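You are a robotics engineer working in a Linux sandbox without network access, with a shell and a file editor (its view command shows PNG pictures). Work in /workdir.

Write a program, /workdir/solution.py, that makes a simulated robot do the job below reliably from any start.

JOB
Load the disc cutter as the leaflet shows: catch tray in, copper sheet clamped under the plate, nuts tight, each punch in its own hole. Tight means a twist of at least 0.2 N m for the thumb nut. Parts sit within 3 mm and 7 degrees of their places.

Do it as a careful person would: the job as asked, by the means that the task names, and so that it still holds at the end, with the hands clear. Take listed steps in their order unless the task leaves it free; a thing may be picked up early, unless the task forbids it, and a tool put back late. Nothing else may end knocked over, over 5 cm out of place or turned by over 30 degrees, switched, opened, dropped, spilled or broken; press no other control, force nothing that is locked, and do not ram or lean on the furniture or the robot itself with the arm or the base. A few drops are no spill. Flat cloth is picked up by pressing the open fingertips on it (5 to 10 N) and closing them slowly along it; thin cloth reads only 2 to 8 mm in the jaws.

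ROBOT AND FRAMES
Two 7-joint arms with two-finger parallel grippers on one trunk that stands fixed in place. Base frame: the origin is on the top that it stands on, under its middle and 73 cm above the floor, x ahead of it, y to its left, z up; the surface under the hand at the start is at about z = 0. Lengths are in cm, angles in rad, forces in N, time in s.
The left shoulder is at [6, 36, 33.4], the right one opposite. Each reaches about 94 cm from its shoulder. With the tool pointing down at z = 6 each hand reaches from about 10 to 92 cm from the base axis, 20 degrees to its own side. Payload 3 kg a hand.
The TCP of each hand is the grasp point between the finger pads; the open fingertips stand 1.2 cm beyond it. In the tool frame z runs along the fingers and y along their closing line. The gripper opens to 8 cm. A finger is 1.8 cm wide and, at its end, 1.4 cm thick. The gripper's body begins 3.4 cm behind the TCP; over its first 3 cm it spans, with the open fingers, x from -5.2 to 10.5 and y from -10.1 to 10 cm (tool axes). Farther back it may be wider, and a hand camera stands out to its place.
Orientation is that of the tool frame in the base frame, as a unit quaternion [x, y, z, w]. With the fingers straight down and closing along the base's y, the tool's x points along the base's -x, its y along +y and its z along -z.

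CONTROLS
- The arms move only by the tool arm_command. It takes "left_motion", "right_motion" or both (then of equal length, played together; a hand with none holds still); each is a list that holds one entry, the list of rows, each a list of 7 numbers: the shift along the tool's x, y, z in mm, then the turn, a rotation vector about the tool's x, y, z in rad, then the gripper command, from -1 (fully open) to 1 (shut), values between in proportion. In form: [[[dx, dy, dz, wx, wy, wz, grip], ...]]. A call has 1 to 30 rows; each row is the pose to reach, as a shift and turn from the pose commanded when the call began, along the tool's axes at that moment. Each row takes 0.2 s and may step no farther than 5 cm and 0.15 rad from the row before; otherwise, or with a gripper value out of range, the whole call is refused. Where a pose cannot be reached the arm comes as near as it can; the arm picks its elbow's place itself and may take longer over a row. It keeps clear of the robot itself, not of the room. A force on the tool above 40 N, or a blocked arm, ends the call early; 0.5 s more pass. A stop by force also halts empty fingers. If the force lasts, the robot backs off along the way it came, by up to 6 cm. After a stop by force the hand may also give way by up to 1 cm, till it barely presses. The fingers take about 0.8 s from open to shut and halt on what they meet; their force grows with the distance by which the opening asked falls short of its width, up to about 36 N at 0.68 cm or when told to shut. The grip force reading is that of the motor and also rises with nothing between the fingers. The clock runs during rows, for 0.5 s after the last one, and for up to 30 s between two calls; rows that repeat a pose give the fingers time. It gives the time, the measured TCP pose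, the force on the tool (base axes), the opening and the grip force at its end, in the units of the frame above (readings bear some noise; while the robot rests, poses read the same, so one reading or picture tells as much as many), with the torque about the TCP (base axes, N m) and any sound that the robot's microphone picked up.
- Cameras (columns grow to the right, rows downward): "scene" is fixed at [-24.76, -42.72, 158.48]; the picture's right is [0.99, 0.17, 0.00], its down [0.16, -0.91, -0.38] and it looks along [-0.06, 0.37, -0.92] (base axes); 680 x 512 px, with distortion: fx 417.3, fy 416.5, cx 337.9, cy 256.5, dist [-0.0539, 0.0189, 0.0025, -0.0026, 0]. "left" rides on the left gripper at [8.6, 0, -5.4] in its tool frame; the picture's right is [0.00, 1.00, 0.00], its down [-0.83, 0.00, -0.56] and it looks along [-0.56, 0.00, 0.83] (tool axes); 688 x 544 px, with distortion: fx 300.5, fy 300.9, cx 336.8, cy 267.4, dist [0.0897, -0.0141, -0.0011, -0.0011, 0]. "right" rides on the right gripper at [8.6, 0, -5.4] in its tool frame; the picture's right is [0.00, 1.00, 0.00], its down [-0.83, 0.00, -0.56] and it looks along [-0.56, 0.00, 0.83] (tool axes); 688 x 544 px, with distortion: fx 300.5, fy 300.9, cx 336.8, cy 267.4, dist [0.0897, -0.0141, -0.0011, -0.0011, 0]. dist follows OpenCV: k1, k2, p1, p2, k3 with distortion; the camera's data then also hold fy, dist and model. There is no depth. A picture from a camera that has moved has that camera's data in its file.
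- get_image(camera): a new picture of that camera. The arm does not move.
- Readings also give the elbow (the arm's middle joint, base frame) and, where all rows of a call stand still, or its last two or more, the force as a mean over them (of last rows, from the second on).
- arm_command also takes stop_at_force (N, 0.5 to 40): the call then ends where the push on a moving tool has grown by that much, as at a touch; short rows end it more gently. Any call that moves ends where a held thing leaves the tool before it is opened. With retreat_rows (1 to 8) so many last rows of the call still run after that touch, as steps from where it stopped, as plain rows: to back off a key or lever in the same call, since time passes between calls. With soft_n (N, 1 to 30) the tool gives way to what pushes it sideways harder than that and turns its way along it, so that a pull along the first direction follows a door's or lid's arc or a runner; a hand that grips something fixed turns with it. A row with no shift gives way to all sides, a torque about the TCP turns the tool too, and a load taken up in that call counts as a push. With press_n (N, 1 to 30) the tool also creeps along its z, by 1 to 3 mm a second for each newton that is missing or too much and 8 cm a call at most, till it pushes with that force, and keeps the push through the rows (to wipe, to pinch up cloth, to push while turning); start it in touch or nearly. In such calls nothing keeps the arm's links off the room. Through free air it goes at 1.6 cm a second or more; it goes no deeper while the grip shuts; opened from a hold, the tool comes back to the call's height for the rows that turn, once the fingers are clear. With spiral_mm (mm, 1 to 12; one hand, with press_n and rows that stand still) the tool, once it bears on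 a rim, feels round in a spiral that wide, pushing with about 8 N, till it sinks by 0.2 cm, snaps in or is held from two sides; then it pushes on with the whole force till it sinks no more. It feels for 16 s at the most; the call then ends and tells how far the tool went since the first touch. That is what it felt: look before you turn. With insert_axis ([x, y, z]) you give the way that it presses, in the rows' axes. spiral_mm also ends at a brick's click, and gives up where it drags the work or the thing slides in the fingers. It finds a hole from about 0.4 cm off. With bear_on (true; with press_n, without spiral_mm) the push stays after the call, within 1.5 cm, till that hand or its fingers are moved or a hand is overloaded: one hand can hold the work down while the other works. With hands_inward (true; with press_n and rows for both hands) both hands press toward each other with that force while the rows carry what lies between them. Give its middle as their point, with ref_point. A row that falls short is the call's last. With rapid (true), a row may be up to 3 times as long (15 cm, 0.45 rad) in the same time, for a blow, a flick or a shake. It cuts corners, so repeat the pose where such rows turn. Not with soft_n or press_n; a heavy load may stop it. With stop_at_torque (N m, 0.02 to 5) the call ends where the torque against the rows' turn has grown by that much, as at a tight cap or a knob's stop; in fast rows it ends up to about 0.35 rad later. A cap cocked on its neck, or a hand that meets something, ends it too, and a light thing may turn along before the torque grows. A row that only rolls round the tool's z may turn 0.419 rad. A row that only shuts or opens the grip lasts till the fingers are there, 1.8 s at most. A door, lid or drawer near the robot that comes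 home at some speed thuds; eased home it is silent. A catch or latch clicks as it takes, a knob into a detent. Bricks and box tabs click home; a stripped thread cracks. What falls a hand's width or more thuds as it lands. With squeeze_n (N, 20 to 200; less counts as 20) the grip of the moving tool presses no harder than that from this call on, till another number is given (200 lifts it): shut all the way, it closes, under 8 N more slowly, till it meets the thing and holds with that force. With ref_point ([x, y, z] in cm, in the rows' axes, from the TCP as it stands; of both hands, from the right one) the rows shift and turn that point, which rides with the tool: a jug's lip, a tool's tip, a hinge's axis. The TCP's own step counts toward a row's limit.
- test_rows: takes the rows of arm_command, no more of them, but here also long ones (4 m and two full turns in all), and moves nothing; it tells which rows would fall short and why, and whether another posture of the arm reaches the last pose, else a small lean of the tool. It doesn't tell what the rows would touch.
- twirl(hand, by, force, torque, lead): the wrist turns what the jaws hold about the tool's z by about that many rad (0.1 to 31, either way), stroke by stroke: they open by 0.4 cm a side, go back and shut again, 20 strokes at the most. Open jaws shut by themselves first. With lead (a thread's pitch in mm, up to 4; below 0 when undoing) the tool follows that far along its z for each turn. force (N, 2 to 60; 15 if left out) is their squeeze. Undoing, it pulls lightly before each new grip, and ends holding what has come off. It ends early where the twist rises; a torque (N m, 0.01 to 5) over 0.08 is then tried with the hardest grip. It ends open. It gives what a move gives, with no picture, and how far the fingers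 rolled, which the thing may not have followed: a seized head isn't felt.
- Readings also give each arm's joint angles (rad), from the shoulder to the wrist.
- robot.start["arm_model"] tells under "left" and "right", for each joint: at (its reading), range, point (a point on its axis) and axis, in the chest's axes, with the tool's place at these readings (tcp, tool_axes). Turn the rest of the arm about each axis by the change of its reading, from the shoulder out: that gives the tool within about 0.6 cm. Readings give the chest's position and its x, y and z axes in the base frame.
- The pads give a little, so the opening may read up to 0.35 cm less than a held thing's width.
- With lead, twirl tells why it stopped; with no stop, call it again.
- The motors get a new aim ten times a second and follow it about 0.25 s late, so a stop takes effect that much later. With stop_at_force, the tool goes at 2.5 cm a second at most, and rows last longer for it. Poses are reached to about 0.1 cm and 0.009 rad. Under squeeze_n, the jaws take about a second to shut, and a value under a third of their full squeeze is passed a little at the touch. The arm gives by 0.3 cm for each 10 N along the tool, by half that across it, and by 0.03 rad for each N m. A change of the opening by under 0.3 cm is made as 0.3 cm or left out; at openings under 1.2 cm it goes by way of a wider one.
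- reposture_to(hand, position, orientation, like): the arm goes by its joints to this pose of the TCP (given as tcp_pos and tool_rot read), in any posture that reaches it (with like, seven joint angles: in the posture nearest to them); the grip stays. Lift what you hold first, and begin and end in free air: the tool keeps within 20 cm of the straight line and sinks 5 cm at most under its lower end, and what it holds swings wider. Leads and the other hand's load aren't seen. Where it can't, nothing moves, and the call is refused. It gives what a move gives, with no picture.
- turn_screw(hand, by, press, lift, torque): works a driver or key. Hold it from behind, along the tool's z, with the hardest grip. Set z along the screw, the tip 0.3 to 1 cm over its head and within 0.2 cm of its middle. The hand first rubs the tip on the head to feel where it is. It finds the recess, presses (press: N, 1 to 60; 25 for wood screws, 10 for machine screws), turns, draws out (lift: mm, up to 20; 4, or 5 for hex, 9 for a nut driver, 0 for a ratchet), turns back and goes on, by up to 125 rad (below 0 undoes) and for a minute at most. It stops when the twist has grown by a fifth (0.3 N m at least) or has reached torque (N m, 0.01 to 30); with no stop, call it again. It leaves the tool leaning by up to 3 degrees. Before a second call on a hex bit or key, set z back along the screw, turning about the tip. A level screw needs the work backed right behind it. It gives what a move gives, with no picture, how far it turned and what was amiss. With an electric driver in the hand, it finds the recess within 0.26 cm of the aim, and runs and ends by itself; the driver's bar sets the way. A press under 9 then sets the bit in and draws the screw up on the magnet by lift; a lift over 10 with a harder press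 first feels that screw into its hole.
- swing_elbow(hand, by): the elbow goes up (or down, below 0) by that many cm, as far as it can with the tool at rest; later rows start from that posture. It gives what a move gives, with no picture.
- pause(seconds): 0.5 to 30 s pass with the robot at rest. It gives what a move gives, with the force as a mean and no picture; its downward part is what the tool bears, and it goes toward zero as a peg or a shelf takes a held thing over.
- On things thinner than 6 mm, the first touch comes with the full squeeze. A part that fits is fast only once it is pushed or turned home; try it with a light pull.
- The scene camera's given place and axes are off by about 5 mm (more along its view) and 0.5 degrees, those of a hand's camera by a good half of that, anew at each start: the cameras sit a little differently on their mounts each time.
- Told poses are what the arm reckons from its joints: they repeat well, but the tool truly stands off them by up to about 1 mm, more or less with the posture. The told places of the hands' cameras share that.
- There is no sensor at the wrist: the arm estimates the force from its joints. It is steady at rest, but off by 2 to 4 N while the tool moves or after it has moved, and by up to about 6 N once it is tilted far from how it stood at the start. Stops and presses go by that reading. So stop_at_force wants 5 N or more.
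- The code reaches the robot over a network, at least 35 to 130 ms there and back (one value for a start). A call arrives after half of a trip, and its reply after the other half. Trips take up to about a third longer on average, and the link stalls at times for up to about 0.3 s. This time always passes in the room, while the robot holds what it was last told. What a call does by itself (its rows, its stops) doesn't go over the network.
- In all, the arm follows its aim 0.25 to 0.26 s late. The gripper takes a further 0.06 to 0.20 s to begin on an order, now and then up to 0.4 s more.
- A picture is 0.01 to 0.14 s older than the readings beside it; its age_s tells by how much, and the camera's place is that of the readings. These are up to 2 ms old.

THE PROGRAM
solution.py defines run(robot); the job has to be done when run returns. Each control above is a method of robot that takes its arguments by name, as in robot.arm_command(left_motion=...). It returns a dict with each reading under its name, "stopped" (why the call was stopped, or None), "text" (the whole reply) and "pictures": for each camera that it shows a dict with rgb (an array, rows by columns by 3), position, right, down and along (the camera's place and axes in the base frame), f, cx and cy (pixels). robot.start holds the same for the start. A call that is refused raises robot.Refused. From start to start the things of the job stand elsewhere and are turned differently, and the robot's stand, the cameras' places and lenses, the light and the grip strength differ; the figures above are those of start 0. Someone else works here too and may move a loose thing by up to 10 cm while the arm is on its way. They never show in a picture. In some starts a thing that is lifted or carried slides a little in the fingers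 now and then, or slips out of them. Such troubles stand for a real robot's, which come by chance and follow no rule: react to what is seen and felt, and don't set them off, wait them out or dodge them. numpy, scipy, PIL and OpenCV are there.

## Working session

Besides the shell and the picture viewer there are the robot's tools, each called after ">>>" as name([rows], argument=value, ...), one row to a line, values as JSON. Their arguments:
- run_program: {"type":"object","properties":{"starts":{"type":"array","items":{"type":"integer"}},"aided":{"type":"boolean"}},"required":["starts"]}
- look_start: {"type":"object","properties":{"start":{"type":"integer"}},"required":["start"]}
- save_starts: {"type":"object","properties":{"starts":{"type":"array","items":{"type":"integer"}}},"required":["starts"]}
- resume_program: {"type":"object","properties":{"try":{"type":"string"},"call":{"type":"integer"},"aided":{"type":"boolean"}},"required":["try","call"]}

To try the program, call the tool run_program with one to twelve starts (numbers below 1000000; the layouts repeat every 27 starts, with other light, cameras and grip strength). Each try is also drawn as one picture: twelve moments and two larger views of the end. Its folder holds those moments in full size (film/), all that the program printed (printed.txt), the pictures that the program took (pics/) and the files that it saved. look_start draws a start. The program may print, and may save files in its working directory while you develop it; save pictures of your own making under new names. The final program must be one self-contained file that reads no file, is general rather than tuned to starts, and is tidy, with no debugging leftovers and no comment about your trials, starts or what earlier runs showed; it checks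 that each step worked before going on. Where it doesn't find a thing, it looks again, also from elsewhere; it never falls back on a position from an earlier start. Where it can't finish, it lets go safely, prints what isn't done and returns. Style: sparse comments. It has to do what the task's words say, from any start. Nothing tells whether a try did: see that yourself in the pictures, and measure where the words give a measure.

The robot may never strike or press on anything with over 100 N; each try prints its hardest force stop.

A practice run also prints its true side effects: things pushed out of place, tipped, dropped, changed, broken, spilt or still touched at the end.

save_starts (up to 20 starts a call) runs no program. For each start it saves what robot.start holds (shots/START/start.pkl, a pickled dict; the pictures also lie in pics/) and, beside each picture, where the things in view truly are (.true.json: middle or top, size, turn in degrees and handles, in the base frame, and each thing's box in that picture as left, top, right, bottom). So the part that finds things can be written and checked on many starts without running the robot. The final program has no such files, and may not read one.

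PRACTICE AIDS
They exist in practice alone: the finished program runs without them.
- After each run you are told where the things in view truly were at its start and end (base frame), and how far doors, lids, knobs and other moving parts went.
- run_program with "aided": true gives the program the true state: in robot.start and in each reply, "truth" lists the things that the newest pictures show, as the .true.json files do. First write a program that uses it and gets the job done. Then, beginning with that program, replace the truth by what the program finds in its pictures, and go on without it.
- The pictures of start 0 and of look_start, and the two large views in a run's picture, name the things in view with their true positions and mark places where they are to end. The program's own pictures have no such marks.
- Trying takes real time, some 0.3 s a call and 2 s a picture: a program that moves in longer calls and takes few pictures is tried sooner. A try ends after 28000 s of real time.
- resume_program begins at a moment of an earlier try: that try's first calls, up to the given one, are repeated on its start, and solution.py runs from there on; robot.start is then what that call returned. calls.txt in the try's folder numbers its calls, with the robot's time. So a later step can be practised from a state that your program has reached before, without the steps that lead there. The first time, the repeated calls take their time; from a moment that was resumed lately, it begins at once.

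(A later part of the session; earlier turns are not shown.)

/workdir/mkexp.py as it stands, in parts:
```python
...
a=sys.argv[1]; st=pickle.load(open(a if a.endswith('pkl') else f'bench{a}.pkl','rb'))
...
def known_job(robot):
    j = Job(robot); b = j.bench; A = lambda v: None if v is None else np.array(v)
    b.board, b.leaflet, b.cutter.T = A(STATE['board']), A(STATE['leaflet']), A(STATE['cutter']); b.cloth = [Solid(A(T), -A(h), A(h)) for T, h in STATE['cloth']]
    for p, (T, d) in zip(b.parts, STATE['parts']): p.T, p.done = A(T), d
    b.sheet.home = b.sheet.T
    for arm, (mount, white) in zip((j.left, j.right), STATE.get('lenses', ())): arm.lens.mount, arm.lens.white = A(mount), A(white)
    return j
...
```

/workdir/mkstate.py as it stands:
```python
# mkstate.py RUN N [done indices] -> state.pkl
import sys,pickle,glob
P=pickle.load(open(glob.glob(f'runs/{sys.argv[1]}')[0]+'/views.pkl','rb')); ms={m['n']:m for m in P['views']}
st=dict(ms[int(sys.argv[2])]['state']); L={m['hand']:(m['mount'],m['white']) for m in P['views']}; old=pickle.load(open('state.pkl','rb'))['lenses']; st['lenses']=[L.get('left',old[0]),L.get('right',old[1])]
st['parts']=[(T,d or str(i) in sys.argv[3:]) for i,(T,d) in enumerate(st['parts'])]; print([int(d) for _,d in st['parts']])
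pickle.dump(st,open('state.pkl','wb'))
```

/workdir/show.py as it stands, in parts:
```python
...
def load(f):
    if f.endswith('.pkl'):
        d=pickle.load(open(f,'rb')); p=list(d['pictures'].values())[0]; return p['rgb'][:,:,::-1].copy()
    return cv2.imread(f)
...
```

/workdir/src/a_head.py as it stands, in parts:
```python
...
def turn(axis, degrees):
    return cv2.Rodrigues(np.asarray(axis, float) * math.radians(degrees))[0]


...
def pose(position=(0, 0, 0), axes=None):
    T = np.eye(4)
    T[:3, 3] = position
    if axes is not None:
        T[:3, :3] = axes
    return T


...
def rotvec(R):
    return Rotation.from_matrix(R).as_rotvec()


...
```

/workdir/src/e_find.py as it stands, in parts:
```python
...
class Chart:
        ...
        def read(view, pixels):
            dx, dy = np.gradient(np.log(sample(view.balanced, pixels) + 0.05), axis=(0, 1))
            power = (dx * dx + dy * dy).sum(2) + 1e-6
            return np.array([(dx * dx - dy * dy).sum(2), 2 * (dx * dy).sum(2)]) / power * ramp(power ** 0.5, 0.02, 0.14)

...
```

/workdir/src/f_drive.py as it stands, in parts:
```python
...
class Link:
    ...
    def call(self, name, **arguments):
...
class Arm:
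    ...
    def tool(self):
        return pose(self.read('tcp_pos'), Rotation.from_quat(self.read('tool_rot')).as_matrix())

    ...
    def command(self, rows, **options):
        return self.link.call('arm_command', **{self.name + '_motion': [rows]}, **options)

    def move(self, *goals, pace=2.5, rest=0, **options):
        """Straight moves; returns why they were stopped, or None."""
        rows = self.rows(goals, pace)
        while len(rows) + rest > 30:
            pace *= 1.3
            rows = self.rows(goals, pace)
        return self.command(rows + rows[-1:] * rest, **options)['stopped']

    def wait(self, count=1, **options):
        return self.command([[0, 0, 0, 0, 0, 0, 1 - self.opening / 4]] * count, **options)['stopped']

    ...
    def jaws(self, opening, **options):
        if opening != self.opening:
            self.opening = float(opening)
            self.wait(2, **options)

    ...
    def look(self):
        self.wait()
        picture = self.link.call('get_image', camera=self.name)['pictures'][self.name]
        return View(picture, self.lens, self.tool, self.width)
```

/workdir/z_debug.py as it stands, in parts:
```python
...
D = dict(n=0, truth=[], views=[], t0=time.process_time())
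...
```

```bash
cd /workdir && cp state.pkl state_021.pkl && grep -n twirl runs/025_start5/calls.txt | cut -c1-60 && python3 mkstate.py 025_start5 248 && cat > x6.py <<'EOF'
def _run(robot):
    j = known_job(robot); a = j.arm = j.left; a.opening = a.width
    def nut():
        a.look(); return [(t['yaw'], t['centre'][2]) for t in D['truth'] if 'nut' in t['name'] and np.linalg.norm(np.array(t['centre'][:2]) - a.tool[:2, 3]) < 3], [t['yaw'] for t in D['truth'] if 'base' in t['name']]
    def probe(thr, by=0.6, step=0.03):
        T0 = a.tool
        a.jaws(0, squeeze_n=200); a.wait(3); t0 = a.read('ft_torque'); ff = a.read('finger_force'); T1 = a.tool
        rows = [[0, 0, 0, 0, 0, float(x), 1] for x in np.arange(step, by + 1e-6, step)]
        r = a.command(rows, stop_at_torque=thr)
        print('thr', thr, 'ff', ff, 'w', a.width, 'turned', round(rotvec(T1[:3, :3].T @ a.tool[:3, :3])[2], 3), 'tz', t0[2], a.read('ft_torque')[2], (r['stopped'] or '')[:70], end=' ')
        a.wait(4); print('rest', a.read('ft_torque')[2], end=' ')
        a.jaws(3.9); a.move(T0, rest=1); print(nut())
    print('start', nut(), a.joints)
    for thr in (0.1, 0.15, 0.2, 0.25, 0.3, 0.4, 0.6): probe(thr)
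    for torque, force in ((0.22, 15), (0.3, 15), (0.25, 40)):
        for by in (-2, 6):
            r = j.link.call('twirl', hand='left', by=by, force=force if by > 0 else 40, torque=torque if by > 0 else 0.5, lead=math.copysign(1.25, by)); a.opening = a.width
            print('twirl', by, torque, force, (r['stopped'] or '')[:50], [l for l in r['text'].splitlines() if 'roll' in l or 'strokes' in l], nut())
        probe(0.2)
EOF
python3 mkexp.py state.pkl x6.py
```

```text
217:217 429.7 s twirl
218:218 498.0 s twirl
219:219 533.2 s twirl
220:220 554.6 s twirl
230:230 635.4 s twirl
231:231 699.1 s twirl
233:233 766.9 s twirl
234:234 831.5 s twirl
242:242 907.6 s twirl
243:243 978.4 s twirl
[1, 1, 1, 1, 1, 0, 0, 0, 0, 0, 0]
```

>>> resume_program(try="025_start5", call=243, aided=true)

```text
start 5: the program ran to its end; ended at 1109 s after 97 calls; force stops 0; side effects: none; picture: runs/026_start5/film.png
truly, at the start (base frame, cm): catch tray middle [18.2, -6.2, 1.3], turned -60.0 degrees; copper sheet middle [29.0, 29.1, 2.2], turned -90.0 degrees; guide plate middle [44.4, 7.0, 2.3], turned -80.0 degrees; ten millimetre punch middle [43.6, 29.1, 3.5], turned -90.0 degrees; fourteen millimetre punch middle [25.3, -17.1, 3.5], turned 45.0 degrees; sixteen millimetre punch middle [50.2, 25.8, 0.8], turned 91.0 degrees; nineteen millimetre punch middle [30.6, -10.2, 3.5], turned 126.0 degrees; twenty-two millimetre punch middle [15.8, 14.2, 2.6], turned 131.0 degrees; thumb nut middle [49.0, 35.1, 1.3], turned -87.0 degrees; leaflet middle [62.3, 10.2, 13.3], turned -93.0 degrees; blue cloth middle [45.1, -36.8, 1.6], its own corners [[49.8, -46.9, 0.5], [44.6, -37.2, 0.1], [36.0, -25.8, 0.1], [51.8, -38.8, 0.1]], 26% lying open; disc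 cutter base middle [33.6, 9.1, 4.5], turned -90.0 degrees; green work board middle [35.6, 9.1, 1.2], turned -90.0 degrees
truly, at the end (base frame, cm): catch tray middle [32.3, 9.1, 2.2], turned -90.0 degrees; copper sheet middle [33.7, 9.1, 5.2], turned -90.0 degrees; guide plate middle [33.6, 9.1, 5.8], turned -90.0 degrees; ten millimetre punch middle [43.6, 29.1, 3.5], turned -90.0 degrees; twelve millimetre punch middle [43.6, -6.3, 3.5], turned -90.0 degrees; fourteen millimetre punch middle [25.3, -17.1, 3.5], turned 45.0 degrees; sixteen millimetre punch middle [50.2, 25.8, 0.8], turned 91.0 degrees; nineteen millimetre punch middle [30.6, -10.2, 3.5], turned 126.0 degrees; twenty-two millimetre punch middle [15.8, 14.2, 2.6], turned 131.0 degrees; thumb nut middle [33.6, 17.7, 7.2], turned -101.0 degrees; thumb nut middle [33.6, 0.5, 7.2], turned 43.0 degrees; disc cutter base middle [33.6, 9.1, 4.5], turned -90.0 degrees; green work board middle [35.6, 9.1, 1.2], turned -90.0 degrees; leaflet middle [62.3, 10.2, 13.3], turned -93.0 degrees
start ([], [-90.0]) [ 0.415 -0.25  -0.372  1.602 -0.096  2.096 -0.504]
thr 0.1 ff 15.2 w 0.0 turned 0.081 tz 0.09 0.11 stopped in row 4 (left hand): the torque grew by the amount asked; the rest 0.03 ([], [-90.0])
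thr 0.15 ff 15.6 w 0.0 turned 0.101 tz 0.06 0.15 stopped in row 4 (left hand): the torque grew by the amount asked; the rest 0.15 ([], [-90.0])
thr 0.2 ff 15.7 w 0.0 turned 0.078 tz 0.04 -0.02 stopped in row 4 (left hand): the torque grew by the amount asked; the rest -0.02 ([], [-90.0])
thr 0.25 ff 15.7 w 0.0 turned 0.601 tz 0.2 0.18  rest 0.18 ([], [-90.0])
thr 0.3 ff 15.8 w 0.0 turned 0.601 tz 0.11 0.18  rest 0.17 ([], [-90.0])
thr 0.4 ff 16.3 w 0.0 turned 0.603 tz 0.17 0.12  rest 0.12 ([], [-90.0])
thr 0.6 ff 16.3 w 0.0 turned 0.598 tz -0.03 0.08  rest 0.08 ([], [-90.0])
twirl -2 0.22 15 the jaws are shut, and hold nothing ['fingers rolled: 0.0', 'strokes: 0'] ([], [-90.0])
twirl 6 0.22 15 the jaws are shut, and hold nothing ['fingers rolled: 0.0', 'strokes: 0'] ([], [-90.0])
thr 0.2 ff 15.6 w 0.0 turned 0.04 tz 0.02 0.25 stopped in row 3 (left hand): the torque grew by the amount asked; the rest 0.25 ([], [-90.0])
twirl -2 0.3 15 the jaws are shut, and hold nothing ['fingers rolled: 0.0', 'strokes: 0'] ([], [-90.0])
twirl 6 0.3 15 the jaws are shut, and hold nothing ['fingers rolled: 0.0', 'strokes: 0'] ([], [-90.0])
thr 0.2 ff 16.1 w 0.0 turned 0.603 tz 0.15 0.13  rest 0.12 ([], [-90.0])
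twirl -2 0.25 40 the jaws are shut, and hold nothing ['fingers rolled: 0.0', 'strokes: 0'] ([], [-90.0])
twirl 6 0.25 40 the jaws are shut, and hold nothing ['fingers rolled: 0.0', 'strokes: 0'] ([], [-90.0])
thr 0.2 ff 15.4 w 0.0 turned 0.095 tz 0.07 0.19 stopped in row 4 (left hand): the torque grew by the amount asked; the rest 0.19 ([], [-90.0])
97 calls 17 pictures 1108.9 s, cpu 3
```

```bash
cd /workdir && sed -i "s/j.arm = j.left/j.arm = j.right/; s/hand='left'/hand='right'/; s/(0.1, 0.15, 0.2, 0.25, 0.3, 0.4, 0.6)/(0.2, 0.25, 0.3, 0.35, 0.4, 0.6, 1.0)/; s/probe(0.2)/probe(0.35)/" x6.py && python3 mkexp.py state.pkl x6.py
```

```text
(no output)
```

>>> resume_program(try="025_start5", call=243, aided=true)

```text
start 5: the program ran to its end; ended at 1227 s after 100 calls; force stops 0; side effects: none; picture: runs/027_start5/film.png
truly, at the start (base frame, cm): catch tray middle [18.2, -6.2, 1.3], turned -60.0 degrees; copper sheet middle [29.0, 29.1, 2.2], turned -90.0 degrees; guide plate middle [44.4, 7.0, 2.3], turned -80.0 degrees; ten millimetre punch middle [43.6, 29.1, 3.5], turned -90.0 degrees; fourteen millimetre punch middle [25.3, -17.1, 3.5], turned 45.0 degrees; sixteen millimetre punch middle [50.2, 25.8, 0.8], turned 91.0 degrees; nineteen millimetre punch middle [30.6, -10.2, 3.5], turned 126.0 degrees; twenty-two millimetre punch middle [15.8, 14.2, 2.6], turned 131.0 degrees; thumb nut middle [49.0, 35.1, 1.3], turned -87.0 degrees; leaflet middle [62.3, 10.2, 13.3], turned -93.0 degrees; blue cloth middle [45.1, -36.8, 1.6], its own corners [[49.8, -46.9, 0.5], [44.6, -37.2, 0.1], [36.0, -25.8, 0.1], [51.8, -38.8, 0.1]], 26% lying open; disc cutter base middle [33.6, 9.1, 4.5], turned -90.0 degrees; green work board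 middle [35.6, 9.1, 1.2], turned -90.0 degrees
truly, at the end (base frame, cm): catch tray middle [32.1, 9.0, 2.2], turned -89.0 degrees; copper sheet middle [33.5, 9.1, 5.2], turned -89.0 degrees; guide plate middle [33.4, 9.0, 5.8], turned -89.0 degrees; ten millimetre punch middle [43.6, 29.1, 3.5], turned -90.0 degrees; twelve millimetre punch middle [43.6, -6.3, 3.5], turned -90.0 degrees; fourteen millimetre punch middle [25.3, -17.1, 3.5], turned 45.0 degrees; sixteen millimetre punch middle [50.2, 25.8, 0.8], turned 91.0 degrees; nineteen millimetre punch middle [30.6, -10.2, 3.5], turned 126.0 degrees; twenty-two millimetre punch middle [15.8, 14.2, 2.6], turned 131.0 degrees; thumb nut middle [33.2, 17.6, 7.2], turned -97.0 degrees; thumb nut middle [33.5, 0.4, 7.2], turned 45.0 degrees; disc cutter base middle [33.4, 9.0, 4.5], turned -89.0 degrees; green work board middle [35.6, 9.1, 1.2], turned -90.0 degrees; leaflet middle [62.3, 10.2, 13.3], turned -93.0 degrees
start ([(-101.0, 7.2)], [-90.0]) [ 1.302  0.562 -0.208  2.     0.229  0.604  2.07 ]
thr 0.2 ff 19.9 w 2.52 turned 0.036 tz -0.01 -0.02 stopped in row 3 (right hand): the torque grew by the amount asked; th rest 0.0 ([(-101.0, 7.2)], [-90.0])
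thr 0.25 ff 19.8 w 2.5 turned 0.465 tz 0.13 0.03  rest 0.01 ([(-101.0, 7.2)], [-90.0])
thr 0.3 ff 20.0 w 2.5 turned 0.463 tz -0.03 0.16  rest 0.12 ([(-101.0, 7.2)], [-90.0])
thr 0.35 ff 20.3 w 2.52 turned 0.449 tz -0.01 0.12  rest 0.12 ([(-102.0, 7.2)], [-90.0])
thr 0.4 ff 20.2 w 2.52 turned 0.444 tz -0.08 0.08  rest 0.1 ([(-102.0, 7.2)], [-90.0])
thr 0.6 ff 19.7 w 2.52 turned 0.433 tz -0.07 0.04  rest -0.02 ([(-102.0, 7.2)], [-90.0])
thr 1.0 ff 20.2 w 2.52 turned 0.422 tz 0.01 0.02  rest -0.04 ([(-102.0, 7.2)], [-89.0])
twirl -2 0.22 15  ['fingers rolled: -2.007', 'strokes: 2'] ([(-101.0, 7.2)], [-89.0])
twirl 6 0.22 15 the twist at the wrist rose to the torque asked fo ['fingers rolled: 2.007', 'strokes: 5'] ([(-101.0, 7.2)], [-89.0])
thr 0.35 ff 20.1 w 2.48 turned 0.462 tz -0.12 -0.08 stopped in row 16 (right hand): the torque grew by the amount asked; t rest 0.04 ([(-101.0, 7.2)], [-89.0])
twirl -2 0.3 15  ['fingers rolled: -2.007', 'strokes: 2'] ([(-38.0, 7.2)], [-89.0])
twirl 6 0.3 15  ['fingers rolled: 6.004', 'strokes: 3'] ([(-98.0, 7.2)], [-89.0])
thr 0.35 ff 20.1 w 2.5 turned 0.597 tz -0.08 0.22  rest 0.2 ([(-98.0, 7.2)], [-89.0])
twirl -2 0.25 40  ['fingers rolled: -2.007', 'strokes: 2'] ([(4.0, 7.2)], [-89.0])
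twirl 6 0.25 40 the twist at the wrist rose to the torque asked fo ['fingers rolled: 2.059', 'strokes: 3'] ([(-97.0, 7.2)], [-89.0])
thr 0.35 ff 19.9 w 2.52 turned 0.593 tz 0.1 0.02  rest -0.05 ([(-97.0, 7.2)], [-89.0])
100 calls 17 pictures 1226.4 s, cpu 2
```

```bash
cd /workdir && cat > x6.py <<'EOF'
def _run(robot):
    j = known_job(robot); a = j.arm = j.right; a.opening = a.width
    def nut():
        a.look(); return [(t['yaw'], t['centre'][2]) for t in D['truth'] if 'nut' in t['name'] and np.linalg.norm(np.array(t['centre'][:2]) - a.tool[:2, 3]) < 3], [t['yaw'] for t in D['truth'] if 'base' in t['name']]
    a.move(a.tool @ pose(axes=turn(Z, -150)), rest=2); T0 = a.tool
    def probe(thr, shut, by=0.36, step=0.03):
        a.jaws(0 if shut else 3.9, squeeze_n=200); a.wait(3); t0 = a.read('ft_torque')
        r = a.command([[0, 0, 0, 0, 0, float(x), 1 - a.opening / 4] for x in np.arange(step, by + 1e-6, step)], stop_at_torque=thr)
        t1 = a.read('ft_torque')[2]
        a.jaws(3.9); a.move(T0)
        return f"{(r['stopped'] or '           --').split('(')[0][11:]}:{t1 - t0[2]:.2f}"
    print('start', nut(), a.joints)
    for thr in (0.15, 0.2, 0.25, 0.3, 0.35, 0.4, 0.45, 0.5, 0.6): print(thr, 'open', [probe(thr, 0) for _ in range(3)], 'shut', [probe(thr, 1) for _ in range(3)])
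    print(nut())
    a.jaws(0); a.wait(3); print(j.link.reading['text']); print([j.link.call('pause', seconds=2)['right_ft_torque'][2] for _ in range(6)])
EOF
python3 mkexp.py state.pkl x6.py
```

```text
(no output)
```

>>> resume_program(try="025_start5", call=243, aided=true)

```text
start 5: the program ran to its end; ended at 1388 s after 230 calls; force stops 0; side effects: cutter nut0 is still touched; picture: runs/028_start5/film.png
truly, at the start (base frame, cm): catch tray middle [18.2, -6.2, 1.3], turned -60.0 degrees; copper sheet middle [29.0, 29.1, 2.2], turned -90.0 degrees; guide plate middle [44.4, 7.0, 2.3], turned -80.0 degrees; ten millimetre punch middle [43.6, 29.1, 3.5], turned -90.0 degrees; fourteen millimetre punch middle [25.3, -17.1, 3.5], turned 45.0 degrees; sixteen millimetre punch middle [50.2, 25.8, 0.8], turned 91.0 degrees; nineteen millimetre punch middle [30.6, -10.2, 3.5], turned 126.0 degrees; twenty-two millimetre punch middle [15.8, 14.2, 2.6], turned 131.0 degrees; thumb nut middle [49.0, 35.1, 1.3], turned -87.0 degrees; leaflet middle [62.3, 10.2, 13.3], turned -93.0 degrees; blue cloth middle [45.1, -36.8, 1.6], its own corners [[49.8, -46.9, 0.5], [44.6, -37.2, 0.1], [36.0, -25.8, 0.1], [51.8, -38.8, 0.1]], 26% lying open; disc cutter base middle [33.6, 9.1, 4.5], turned -90.0 degrees; green work board middle [35.6, 9.1, 1.2], turned -90.0 degrees
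truly, at the end (base frame, cm): catch tray middle [32.2, 9.1, 2.2], turned -90.0 degrees; copper sheet middle [33.7, 9.1, 5.2], turned -90.0 degrees; guide plate middle [33.6, 9.1, 5.8], turned -90.0 degrees; ten millimetre punch middle [43.6, 29.1, 3.5], turned -90.0 degrees; twelve millimetre punch middle [43.6, -6.3, 3.5], turned -90.0 degrees; fourteen millimetre punch middle [25.3, -17.1, 3.5], turned 45.0 degrees; sixteen millimetre punch middle [50.2, 25.8, 0.8], turned 91.0 degrees; nineteen millimetre punch middle [30.6, -10.2, 3.5], turned 126.0 degrees; twenty-two millimetre punch middle [15.8, 14.2, 2.6], turned 131.0 degrees; thumb nut middle [33.6, 17.7, 7.2], turned -105.0 degrees; thumb nut middle [33.5, 0.5, 7.2], turned 44.0 degrees; disc cutter base middle [33.5, 9.1, 4.5], turned -90.0 degrees; green work board middle [35.6, 9.1, 1.2], turned -90.0 degrees; leaflet middle [62.3, 10.2, 13.3], turned -93.0 degrees
start ([(-101.0, 7.2)], [-90.0]) [ 0.84   0.567  0.255  2.002 -0.216  0.606 -0.251]
0.15 open ['--:-0.03', 'row 7 :0.17', '--:0.00'] shut ['row 10 :0.02', 'row 2 :-0.10', 'row 2 :-0.09']
0.2 open ['--:0.02', '--:0.02', '--:0.08'] shut ['row 3 :-0.12', 'row 3 :-0.07', 'row 2 :-0.10']
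0.25 open ['--:-0.02', '--:0.03', '--:0.09'] shut ['--:0.15', 'row 12 :0.11', 'row 7 :0.01']
0.3 open ['--:-0.03', '--:0.09', '--:0.18'] shut ['--:0.10', '--:0.27', '--:-0.04']
0.35 open ['--:0.03', '--:0.09', '--:-0.07'] shut ['--:0.23', '--:0.19', '--:-0.09']
0.4 open ['--:0.02', '--:0.00', '--:-0.21'] shut ['--:0.36', '--:0.22', '--:0.15']
0.45 open ['--:-0.01', '--:0.00', '--:-0.06'] shut ['--:0.21', '--:0.06', '--:0.23']
0.5 open ['--:-0.14', '--:-0.06', '--:0.11'] shut ['--:0.24', '--:0.22', '--:0.27']
0.6 open ['--:0.02', '--:-0.07', '--:0.15'] shut ['--:0.35', '--:0.16', '--:0.38']
([(-105.0, 7.2)], [-90.0])
time_s: 1372.7
left_tcp_pos: [44.62, 38.37, 59.2]
left_tool_rot: [0.262, 0.951, -0.035, -0.158]
left_contact_force: [1.1, -0.9, 1.4]
left_mean force: [1.2, -0.9, 1.42]
left_ft_torque: [0.14, 0.24, 0.08]
left_width: 8.0
left_finger_force: 0.1
left_joint angles: [0.412, -0.25, -0.368, 1.602, -0.096, 2.096, -0.504]
left_elbow: [6.9, 38.9, 65.91]
right_tcp_pos: [33.57, 17.73, 7.89]
right_tool_rot: [-0.675, 0.738, 0.004, -0.004]
right_contact_force: [1.3, 0.1, 0.9]
right_mean force: [1.7, 1.05, -0.11]
right_ft_torque: [-0.12, -0.05, 0.05]
right_width: 2.5
right_finger_force: 20.5
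right_joint angles: [0.803, 0.574, 0.291, 1.998, -0.26, 0.607, -0.216]
right_elbow: [20.79, -17.2, 55.61]
right joints allow a turn about the tool's z of: [2.967, -3.84]
chest position: [0.01, -0.0, 33.4]
chest axes: [[1.0, 0.0, 0.0], [0.0, 1.0, 0.0], [0.0, 0.0, 1.0]]
[-0.04, 0.12, 0.12, -0.06, -0.13, -0.08]
230 calls 2 pictures 1388.3 s, cpu 1
```

```bash
cd /workdir; grep -o "ff [0-9.]*" -H runs/0*/printed.txt | sort | uniq -c | awk '{print $2,$3}' | sed 's/runs\///; s/\/printed.txt:ff//' | awk '{a[$1]=a[$1]" "$2} END{for(k in a) print k, substr(a[k],1,150)}' | sort; grep -il "finger_force" runs/0*/printed.txt; python3 - <<'EOF'
import pickle
s=pickle.load(open('shots/13/start.pkl','rb')); print([k for k in s]); print(s['text'][:1500] if 'text' in s else '')
EOF
```

```text
010_start13  0.1 40.7 40.8 41.1 41.3 41.4
011_start13  0.0 0.1 0.2 20.3 20.4 31.8 31.9 40.6 40.7 41.1 41.2 41.3 41.4
012_start13  0.0 0.1 0.2 16.0 16.1 16.7 19.7 19.8 20.1 31.1 31.3 31.9 40.7 41.4
013_start13  0.1 24.2 24.5 24.7
014_start13  0.0 0.1 25.0
015_start13  0.0 23.9 24.2
016_start13  0.0 0.1 0.2 24.4
018_start0  0.1 35.6 36.0 36.1 36.4
026_start5  15.2 15.4 15.6 15.7 15.8 16.1 16.3
027_start5  19.7 19.8 19.9 20.0 20.1 20.2 20.3
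runs/004_start3/printed.txt
runs/006_start3/printed.txt
runs/010_start13/printed.txt
runs/028_start5/printed.txt
['stopped', 'text', 'time_s', 'left_tcp_pos', 'left_tool_rot', 'left_contact_force', 'left_ft_torque', 'left_width', 'left_finger_force', 'left_joint angles', 'left_elbow', 'right_tcp_pos', 'right_tool_rot', 'right_contact_force', 'right_ft_torque', 'right_width', 'right_finger_force', 'right_joint angles', 'right_elbow', 'chest position', 'chest axes', 'pictures', 'arm_model']
time_s: 0.0
left_tcp_pos: [47.01, 48.0, 32.56]
left_tool_rot: [0.0, 1.0, 0.0, 0.0]
left_contact_force: [0.0, 0.0, 0.0]
left_ft_torque: [0.0, 0.0, 0.0]
left_width: 8.0
left_finger_force: 0.1
left_joint angles: [-0.288, -0.356, 0.003, 2.464, 0.0, 1.033, -0.286]
left_elbow: [2.91, 34.99, 65.88]
right_tcp_pos: [52.82, -4.1, 35.75]
right_tool_rot: [0.0, 1.0, 0.0, 0.0]
right_contact_force: [0.0, 0.0, 0.0]
right_ft_torque: [0.0, 0.0, 0.0]
right_width: 8.0
right_finger_force: 0.0
right_joint angles: [0.52, 0.038, 0.079, 1.955, -0.003, 1.148, 0.6]
right_elbow: [13.89, -30.7, 64.7]
chest position: [-0.02, -0.04, 33.4]
chest axes: [[1.0, 0.0, 0.0], [0.0, 1.0, 0.0], [0.0, 0.0, 1.0]]
```

```bash
cd /workdir && ls && wc -l src/*.py && cat x6.py && cat dev.sh build.sh lg.sh
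```

```text
bench0.pkl
bench1.pkl
bench10.pkl
bench11.pkl
bench13.pkl
bench21.pkl
bench25.pkl
bench26.pkl
bench29.pkl
bench4.pkl
bench44.pkl
bench5.pkl
bench7.pkl
build.sh
c3.pkl
dev.py
dev.sh
e1.py
e2.py
e3.py
e4.py
e5.py
e6.py
e7.py
ed.py
ehead.py
g1.py
g2.py
g3.py
g4.py
g5.py
k1.py
k2.py
lg.sh
lib.py
mkbench.py
mkexp.py
mkstate.py
o1.txt
o2.txt
pics
runs
s1.py
shots
show.py
solution.py
src
start0
state.pkl
state_021.pkl
summ.py
summ2.py
t.py
tdry.py
tf.sh
tfind.py
v.png
x1.py
x2.py
x3.py
x4.py
x5.py
x6.py
xlib.py
z_debug.py
  179 src/a_head.py
   92 src/b_arm.py
   97 src/c_view.py
  199 src/d_fit.py
  381 src/e_find.py
  104 src/f_drive.py
  145 src/g_plan.py
  331 src/h_moves.py
  447 src/i_job.py
 1975 total
def _run(robot):
    j = known_job(robot); a = j.arm = j.right; a.opening = a.width
    def nut():
        a.look(); return [(t['yaw'], t['centre'][2]) for t in D['truth'] if 'nut' in t['name'] and np.linalg.norm(np.array(t['centre'][:2]) - a.tool[:2, 3]) < 3], [t['yaw'] for t in D['truth'] if 'base' in t['name']]
    a.move(a.tool @ pose(axes=turn(Z, -150)), rest=2); T0 = a.tool
    def probe(thr, shut, by=0.36, step=0.03):
        a.jaws(0 if shut else 3.9, squeeze_n=200); a.wait(3); t0 = a.read('ft_torque')
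        r = a.command([[0, 0, 0, 0, 0, float(x), 1 - a.opening / 4] for x in np.arange(step, by + 1e-6, step)], stop_at_torque=thr)
        t1 = a.read('ft_torque')[2]
        a.jaws(3.9); a.move(T0)
        return f"{(r['stopped'] or '           --').split('(')[0][11:]}:{t1 - t0[2]:.2f}"
    print('start', nut(), a.joints)
    for thr in (0.15, 0.2, 0.25, 0.3, 0.35, 0.4, 0.45, 0.5, 0.6): print(thr, 'open', [probe(thr, 0) for _ in range(3)], 'shut', [probe(thr, 1) for _ in range(3)])
    print(nut())
    a.jaws(0); a.wait(3); print(j.link.reading['text']); print([j.link.call('pause', seconds=2)['right_ft_torque'][2] for _ in range(6)])
#!/bin/bash
cd /workdir; ./build.sh src/*.py z_debug.py "$@"; python3 -m pyflakes solution.py 2>/dev/null | head; python3 -c "import ast;ast.parse(open('solution.py').read())"
#!/bin/bash
cat "$@" > /workdir/solution.py
#!/bin/bash
# lg.sh RUN [pattern-to-drop] : compact log
cat /workdir/runs/$1/log.txt | sed -E 's/^\[([0-9]+) ([0-9]+)s cpu[0-9]+\]/\1/; s/ mm punch//; s/truetilt/tt/g; s/stop arm_command .\x27(stop_at_force|press_n)\x27: ([0-9]+)./\1 \2/; s/stop_at_force/stop/; s/\(the readings.*\| tcp/| tcp/; s/\[\x27stops so far[^]]*\]//; s/ \[\]$//; s/thumb //; s/guide //; s/copper //; s/catch //; s/, /,/g' | cut -c1-${W:-165}
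```

```bash
cd /workdir && cat src/i_job.py
```

```text
# ---------------------------------------------------------------- the job

OVERVIEWS = (((37, -2, 33), 0, 20), ((30, 8, 36), 0, 15), ((40, -18, 36), 20, 15))
SURVEY = (((2, 26, 30), 0, 20), ((14, 25, 30), 0, 8), ((-6, 9, 30), 180, 12), ((-8, -6, 26), 90, 5),
          ((3, 0, 15), 0, 0), ((0, 1, 15), 90, 0), ((-3, 0, 15), 180, 0))
SEARCH = (((0, 12, 22), 0, 5), ((20, 30, 32), -30, 0), ((-14, 0, 24), 135, 5), ((4, 30, 24), 150, 10), ((6, 2, 22), 45, 10))
THREAD_PITCH, SNUG, TIGHT = 1.25, 0.08, 0.3


def entry_of(part):
    """How far above its seat a part may first touch the cutter."""
    return {TRAY: 2.0, SHEET: STUD_TOP - DIE_TOP, PLATE: STUD_TOP - SHEET_TOP, NUT: NUT_DROP}.get(part.shape, PLATE_TOP - SHEET_TOP)


class Job:
    def __init__(self, robot):
        self.link = Link(robot)
        self.left, self.right = arms = [Arm(self.link, name) for name in HANDS]
        self.left.other, self.right.other = self.right, self.left
        self.bench = Bench(trunk_of(arms))
        self.chooser = Chooser(self.bench, arms[::-1])
        self.arm, self.held, self.grip, self.origin, self.inspector = self.right, None, None, None, None

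    # ---- moving and looking

    def planner(self, arm):
        return Planner(arm, arm.other, arm.other.joints, self.bench, [self.held])

    def park(self, arm):
        """Take the arm out of the way; at a pinch it is left to the robot to keep clear of itself."""
        planner = self.planner(arm)
        if np.abs(arm.joints - REST).max() > 0.05 and not planner.travel(REST):
            planner.other, planner.trunk = [], []
            if not planner.travel(REST):
                raise Trouble(f'the {arm.name} arm found no way back')

    def go(self, arm, posture):
        self.park(arm.other)
        self.arm = arm
        return self.planner(arm).travel(posture)

    def view_from(self, tools, *arms):
        """A list with the view from the first of these tool poses that an arm gets to, or an empty one."""
        for arm in arms or (self.arm, self.arm.other):
            for posture in Planner(arm, arm.other, REST, self.bench).lookouts(tools)[:3]:
                if self.go(arm, posture):
                    arm.jaws(8)
                    return [arm.look()]
        return []

    def tour(self, stations):
        views = []
        for arm in (self.arm, self.arm.other):
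            for (x, y, z), yaw, lean in stations:
                tools = [self.bench.board @ pose((x + dx, arm.side * (y - dy), z + dz), tool_axes(-arm.side * yaw, lean))
                         for dx, dy, dz in ((0, 0, 0), (0, 0, 3), (3, 3, 3), (-4, 3, 3), (6, 6, 3), (10, 6, 3))]
                views += self.view_from(tools, arm)
        return views

    def close_views(self, part):
        """Views of a part from two sides; those of a lying punch face its ends."""
        along = math.degrees(math.atan2(part.T[1, 2], part.T[0, 2])) if tilt_of(part.T) > 10 else 0
        views = []
        for direction in (0, 180) if part.size and tilt_of(part.T) > 45 else (45, 135):
            views += self.view_from([pose(part.middle, tool_axes(along + direction + off, lean)) @ pose(-back * Z)
                                     for off in (0, 30, -30, 60, -60, 180) for lean in (-12, 8) for back in (10, 14)])
        return views

    def first_look(self):
        for arm in (self.left, self.right):
            arm.move(moved(arm.tool, max(1, 37 - arm.tool[2, 3]) * Z), pace=3)
        views = []
        for place, yaw, lean in OVERVIEWS:
            views += self.view_from([pose(place, tool_axes(yaw, lean))], self.right)
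            if views and self.bench.find_board(views):
                return views
        raise Trouble('the work board was not found')

    def survey(self):
        """Find everything that is not in its seat."""
        bench, self.inspector = self.bench, None
        views = (self.first_look() if bench.board is None else []) + self.tour(SURVEY)
        if not bench.find_cutter(views):
            views += self.tour(SEARCH)
            if not bench.find_cutter(views):
                raise Trouble('the cutter was not found')
        for lens in (self.left.lens, self.right.lens):
            if not lens.mount.any():
                fit(CUTTER, bench.cutter.T, [view for view in views if view.lens is lens], LEVEL, (12, 8, 5, 3, 2, 2), lens=lens)
        bench.track_cutter(views, LEVEL)
        bench.board = fit(BOARD, bench.board, views, LEVEL, (5, 3))
        bench.find_surroundings(views)
        near = nearest_views(views, bench.cutter.middle)
        for part in bench.parts:
            if part.T is not None and not part.done and not (part.tried and bench.take_as_seated(part, near)):
                part.T = None
        if bench.plate.done and not bench.sheet.done:
            bench.plate.done = bench.plate.tried = False
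            bench.sheet.T, bench.sheet.score = bench.seats(bench.sheet)[0], 1.0
        bench.find_parts(views)
        if any(part.T is None for part in bench.parts):
            views += self.tour(SEARCH)
            bench.find_parts(views)
        doubtful = [part for part in bench.parts if part.T is not None and not part.done
                    and (part.score < 0.5 or tilt_of(part.T) > (1 if part.size or part.shape is NUT else 20))]
        for part in doubtful:
            views += self.close_views(part)
        for part in doubtful:
            part.T = None
        if doubtful:
            bench.find_parts(views)
        if bench.sheet.home is None:
            bench.sheet.home = bench.sheet.T

    # ---- taking and putting

    def hold(self, T):
        """Note the pose that the held part has now."""
        self.held.T = T
        self.grip.tool = inverse(T) @ self.arm.tool
        self.arm.load = apply(inverse(self.grip.tool), self.held.shape.points[::2])

    def grasp(self, arm, part, grip):
        """Note that the jaws have shut on the part, which draws it square between them."""
        gripped = inverse(arm.tool) @ part.T @ grip.tool
        squared = pose(gripped[:3, 3] * [1, 0, 1], swing_onto(gripped[:3, 1], Y) @ gripped[:3, :3])
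        self.arm, self.held, self.grip = arm, part, grip
        self.hold(arm.tool @ squared @ inverse(grip.tool))

    def reach_for(self, arm, part, grip, end):
        """Bring the open jaws around the part."""
        bench, hover = self.bench, end.T @ grip.approach @ pose(-HOVER * Z)
        if not (self.go(arm, end.posture) and arm.reaches(end.T @ grip.approach)):
            self.chooser.barred.append((arm, hover))
            return False
        arm.jaws(grip.opening)
        part.T, views = end.T, []
        for _ in range(2):
            views.append(arm.look())
            if not bench.track(part, views):
                raise Trouble(f'the {part.name} is not where it was')
            if len(views) == 1 and apart(part.T, end.T)[0] > 0.8:
                return False
            tool = part.T @ grip.approach
            tool = moved(tool, max(0.15 - gap(apply(tool, finger_points(grip.opening)), bench.supports()), 0) * Z)
            if apart(tool, arm.tool)[0] > 0.07 and not arm.ease(*[tool @ pose(-4 * Z), tool][len(views) - 1:]):
                self.chooser.barred.append((arm, hover))
                raise Trouble(f'the fingers did not get around the {part.name}')
        return True

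    def take(self, move):
        arm, part, grip = move.arm, move.part, copy.copy(move.grip)
        if not self.reach_for(arm, part, grip, move.pick):
            return False
        arm.jaws(0, squeeze_n=grip.squeeze)
        if part.size:
            same = min(self.bench.punches, key=lambda punch: abs(punch.size - 0.04 - arm.width))
            if arm.width > 0.7 and not same.done:
                part.T, same.T = same.T, part.T
                part, grip.width = same, same.size
        if abs(arm.width - grip.width + 0.05) > 0.25:
            raise Trouble(f'the jaws did not shut properly on the {part.name}')
        grip.askew |= part.shape is PLATE and tilt_of(part.T) > 3
        self.origin, part.tried = part.T, False
        self.grasp(arm, part, grip)
        way = [T @ self.grip.tool for T in self.chooser.way_out(part, part.T)]
        if not arm.ease(way[0], way[-1], force=18) and apart(arm.tool, way[-1])[0] > 2:
            raise Trouble(f'the {part.name} did not come free')
        return True

    def sight(self, final):
        """Measure how the part sits in the fingers, and where the cutter is."""
        arm, part, bench = self.arm, self.held, self.bench
        view = arm.look()
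        if arm.width < self.grip.width - 0.5:
            raise Trouble(f'the {part.name} is no longer in the fingers')
        self.hold(arm.tool @ inverse(self.grip.tool))
        others = bench.screens(part)
        if not self.grip.askew and agreement(part.shape, part.T, [view], others)[1] > 20:
            score, T = fit_in_jaws(part.shape, part.T, view, others)
            if score < 0.12:
                raise Trouble(f'the {part.name} does not show in the fingers')
            self.hold(T)
        if final and not bench.track_cutter([view]):
            raise Trouble('the cutter is not where it was')
        return view

    def hand_over(self):
        """Pass a punch that was taken lying to the other hand, which takes it by its top."""
        giver, taker, part = self.arm, self.arm.other, self.held
        self.sight(False)
        relay = relay_for(part.size, self.grip.tool)
        postures = relay and self.chooser.meeting(giver, part, self.grip, relay)
        if not (postures and self.go(giver, postures[0]) and self.planner(taker).travel(postures[1])):
            raise Trouble('the hands could not be brought together')
        taker.jaws(relay.opening)
        views = [self.sight(False), taker.look()]
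        score, T = best_fit(part.shape, [part.T], views, (0.4, 0.4, 0.4, 4, 4, 4), finger_solids(giver.tool, giver.width))
        if score > 0.35:
            self.hold(T)
        hover = part.T @ relay.tool @ pose(-HOVER * Z)
        there = taker.ease(hover) and taker.ease(part.T @ relay.tool, pace=0.3)
        if there:
            taker.jaws(0, squeeze_n=relay.squeeze)
        if not there or abs(taker.width - part.size) > 0.17:
            taker.jaws(relay.opening)
            taker.ease(hover, force=12)
            raise Trouble(f'the {part.name} could not be passed on')
        self.grasp(taker, part, relay)
        giver.load = NOTHING
        giver.jaws(part.size + 1.2)
        giver.ease(giver.tool @ pose(-HOVER * Z), force=12)

    def lower(self, goal, final):
        """Bring the part down from just above the goal; True if it got there."""
        arm, part = self.arm, self.held
        tool = goal @ self.grip.tool

        def short():
            return arm.tool[2, 3] - tool[2, 3]

        if final and part is self.bench.tray:
            front, _, home = (T @ self.grip.tool for T in run_in(part, goal, final)[-3:])
            if arm.ease(front, pace=0.15) and (arm.ease(home, pace=0.25) or apart(arm.tool, home)[0] < 0.4):
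                return True
            arm.ease(front, force=12)
            return False
        if part is self.bench.sheet:
            return arm.ease(moved(tool, -0.02 * Z), pace=0.12, force=7)
        for force in (7, 10, 14):
            if arm.ease(moved(tool, -0.7 * Z), pace=0.12, force=force):
                return False
            if not final or short() < 0.35:
                break
            if short() > entry_of(part) - 0.3:
                arm.wait(3, press_n=10, spiral_mm=3, insert_axis=(-arm.tool[2, :3]).tolist())
                break
        return short() < (0.9 if self.grip.askew else 0.45)

    def put(self, end, goals, final):
        """Set the held part down at the end that was planned, or at another goal if it has slid."""
        arm, part, bench = self.arm, self.held, self.bench
        entry = (entry_of(part) if final else 0.6) + 0.6
        planned, failures = self.grip.tool, 0
        self.sight(False)
        for _ in range(10):
            if end is None or not all(np.less(apart(planned, self.grip.tool), (0.3, 5))):
                goals = self.chooser.seats(part) if final else goals
                end, planned = self.chooser.place_end(arm, part, self.grip, goals, final, bench.parts), self.grip.tool
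                if end is None:
                    break
            if not self.go(arm, end.posture):
                self.chooser.barred.append((arm, run_in(part, end.T, final)[0] @ planned))
                end = None
                continue
            frame = inverse(bench.cutter.T)
            for look in range(4):
                self.sight(final)
                goal = bench.cutter.T @ frame @ end.T
                above = run_in(part, goal, final)[0] @ pose((entry - HOVER) * Z) @ self.grip.tool
                correction = apart(arm.tool, above)
                steady = all(np.less(apart(planned, self.grip.tool), (0.3, 5)))
                if not steady or not arm.ease(above) or look and correction[0] < 0.2 and correction[1] < 1.5:
                    break
            end.T = goal
            if steady and apart(arm.tool, above)[0] < 0.2 and self.lower(goal, final):
                return self.release()
            arm.ease(run_in(part, goal, final)[0] @ planned, force=15)
            failures += steady
            if failures == 3:
                break
        raise Trouble(f'the {part.name} could not be set down where it should go')

    def release(self):
        arm, part = self.arm, self.held
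        part.T = arm.tool @ inverse(self.grip.tool)
        self.held, arm.load = None, NOTHING
        arm.jaws(min(self.grip.width + 1.0, 8))
        arm.ease(arm.tool @ pose(-HOVER * Z), force=12)

    def inspect(self, *arms):
        """A view of the whole cutter from its front."""
        bench = self.bench
        tools = [bench.cutter.T @ pose((x, y, z), tool_axes(yaw, 0))
                 for yaw in (0, 25, -25, 180) for x, y, z in ((2, 0, 16), (2, -4, 16), (5, -6, 18))]
        views = self.view_from(tools, *arms)
        if not views or not bench.track_cutter(views):
            raise Trouble('the cutter could not be checked')
        self.inspector = self.arm
        return views

    def confirm(self, part):
        """Check that the part is in its seat, and that those beside it have not been shifted."""
        bench, views = self.bench, self.inspect()
        if not bench.take_as_seated(part, views):
            raise Trouble(f'the {part.name} is not properly in its place')
        for other in [bench.sheet] if part is bench.plate else bench.punches if part.size else []:
            if other.done and other is not part and not bench.check_seat(other, views):
                other.done = False
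                raise Trouble(f'the {other.name} has shifted')

    def carry_out(self, move):
        if move.final and move.part.shape in (TRAY, SHEET, PLATE) and self.inspector is not move.arm:
            # These parts hide the cutter while they are held, and each arm reckons places a little differently.
            place = inverse(self.bench.cutter.T) @ move.place.T
            self.inspect(move.arm, move.arm.other)
            move.place.T = self.bench.cutter.T @ place
        if not self.take(move):
            return
        part = self.held
        part.tried = move.final
        if move.grip.relay:
            self.hand_over()
        self.put(move.place if part is move.part or not move.final else None, move.goals, move.final)
        if move.final:
            return self.confirm(part)
        part.T = self.bench.levelled(part, part.T)
        if not self.bench.track(part, [self.arm.look()]):
            raise Trouble(f'the {part.name} did not stay where it was put')

    # ---- the nuts

    def twirl(self, by, torque, squeeze=40):
        """Turn the nut between the fingers; True if it took the torque."""
        arm = self.arm
        reply = self.link.call('twirl', hand=arm.name, by=by, force=squeeze, torque=torque, lead=math.copysign(THREAD_PITCH, by))
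        arm.opening = arm.width
        return 'twist' in (reply['stopped'] or '')

    def rise_of(self, nut):
        """Look how high a nut stands over the plate."""
        bench, views = self.bench, [self.arm.look()]
        if not (bench.track_cutter(views) and bench.check_seat(nut, views)):
            nut.done, nut.twist = False, 0
            raise Trouble('a nut is not on its stud')
        return max(nut.T[2, 3] - bench.seats(nut)[0][2, 3], 0)

    def screw(self, nut, torque):
        """Turn a nut down its stud till it takes this torque or the fingers slip. One that is only snug is eased again."""
        bench, grip = self.bench, Grip(pose(1.6 * Z, tool_axes(0)), 2 * NUT_RADIUS, play=1.4)
        ends = [(self.chooser.pick_end(arm, nut, grip, bench.parts), arm) for arm in (self.right, self.left)]
        end, arm = min((e for e in ends if e[0]), key=lambda e: e[0].cost + (e[1] is self.left), default=(None, None))
        if end is None or not self.go(arm, end.posture):
            raise Trouble('no hand gets to a nut on its stud')
        arm.jaws(grip.opening, squeeze_n=200)
        rise = self.rise_of(nut)
        seat = min(bench.seats(nut), key=lambda T: apart(T, nut.T)[0])
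        if not arm.ease(pose(seat[:3, 3] + max(rise + 1.6, 1.8) * Z, end.T[:3, :3] @ grip.tool[:3, :3])):
            raise Trouble('the fingers did not get around a nut')
        for _ in range(1 + math.ceil((rise + 0.1) / 0.3)):
            if self.twirl(25, torque, 40 if torque == TIGHT else 15):
                break
            if arm.tool[2, 3] < seat[2, 3] + 1.6:
                arm.ease(moved(arm.tool, (seat[2, 3] + 1.9 - arm.tool[2, 3]) * Z))
        if torque < TIGHT:
            self.twirl(-3, TIGHT)
        arm.jaws(grip.opening)
        arm.ease(arm.tool @ pose(-HOVER * Z), force=12)
        if self.rise_of(nut) > 0.25:
            raise Trouble('a nut did not screw down')
        nut.twist = torque

    def tighten(self):
        """Both nuts go down before either is tight, or the plate would tip up about the sheet's end."""
        one, two = self.bench.nuts
        for nut, torque in ((two, SNUG), (one, TIGHT), (two, TIGHT)):
            if nut.twist < torque:
                self.screw(nut, torque)

    # ---- the whole

    def step(self):
        """Do the next thing that is needed; False when all is done."""
        bench = self.bench
        for stage in ([bench.tray], [bench.sheet], [bench.plate], bench.nuts, bench.punches):
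            waiting = [part for part in stage if not part.done]
            if waiting:
                known = sorted((part for part in waiting if part.T is not None), key=lambda part: part.failures // 3)
                moves = (self.chooser.next_move(part) for part in known)
                move = next((move for move in moves if move), None)
                if move is None:
                    self.chooser.barred.clear()
                    raise Trouble(f'the {waiting[0].name} ' + ('cannot be taken' if known else 'was not found'))
                try:
                    self.carry_out(move)
                except Trouble:
                    move.part.failures += 1
                    if move.part.failures > 1:
                        self.chooser.barred.append((move.arm, move.pick.T @ move.grip.approach @ pose(-HOVER * Z)))
                    raise
                return True
            if stage is bench.nuts and any(nut.twist < TIGHT for nut in stage):
                self.tighten()
                return True
        return False

    def clear_hands(self):
        """Put down what is held, open the jaws and rise."""
        arm, part = self.arm, self.held
        if part and arm.width > self.grip.width - 0.5:
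            try:
                part.tried = False
                arm.ease(moved(arm.tool, 2 * Z), force=15)
                spots = self.chooser.spots(part, lying=bool(part.size) and abs(self.grip.tool[2, 2]) < 0.6)
                self.put(None, spots + [(self.bench.levelled(part, self.origin), 1)], False)
            except Trouble:
                if arm.width > self.grip.width - 0.5:
                    arm.ease(moved(arm.tool, (1.4 - arm.tool[2, 3]) * Z), pace=0.2, force=6)
        self.held, arm.load = None, NOTHING
        if arm.opening == 0:
            arm.jaws(min(arm.width + 1.2, 8))
        if arm.tool[2, 3] < 14:
            back = arm.tool @ pose(-4 * Z)
            arm.ease(back, moved(back, max(14 - back[2, 3], 1) * Z), force=12)

    def undone(self):
        names = [part.name for part in self.bench.parts if not part.done]
        return [f'{name} not in place' for name in names] + ['nuts not tight'] * any(nut.twist < TIGHT for nut in self.bench.nuts)

    def work(self):
        troubles, known = [], False
        for _ in range(90):
            try:
                if not known:
                    self.clear_hands()
                    self.survey()
                    known = True
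                if not self.step():
                    break
            except Trouble as trouble:
                print(f'Trouble: {trouble}.')
                troubles, known = troubles + [str(trouble)], False
                if len(troubles) > 16 or troubles.count(troubles[-1]) > 4:
                    break


def run(robot):
    job = Job(robot)
    job.work()
    try:
        job.clear_hands()
        job.park(job.arm)
    except Trouble as trouble:
        print(f'While leaving: {trouble}.')
    print('Not done: ' + ', '.join(job.undone()) + '.' if job.undone() else 'The disc cutter is loaded.')
```

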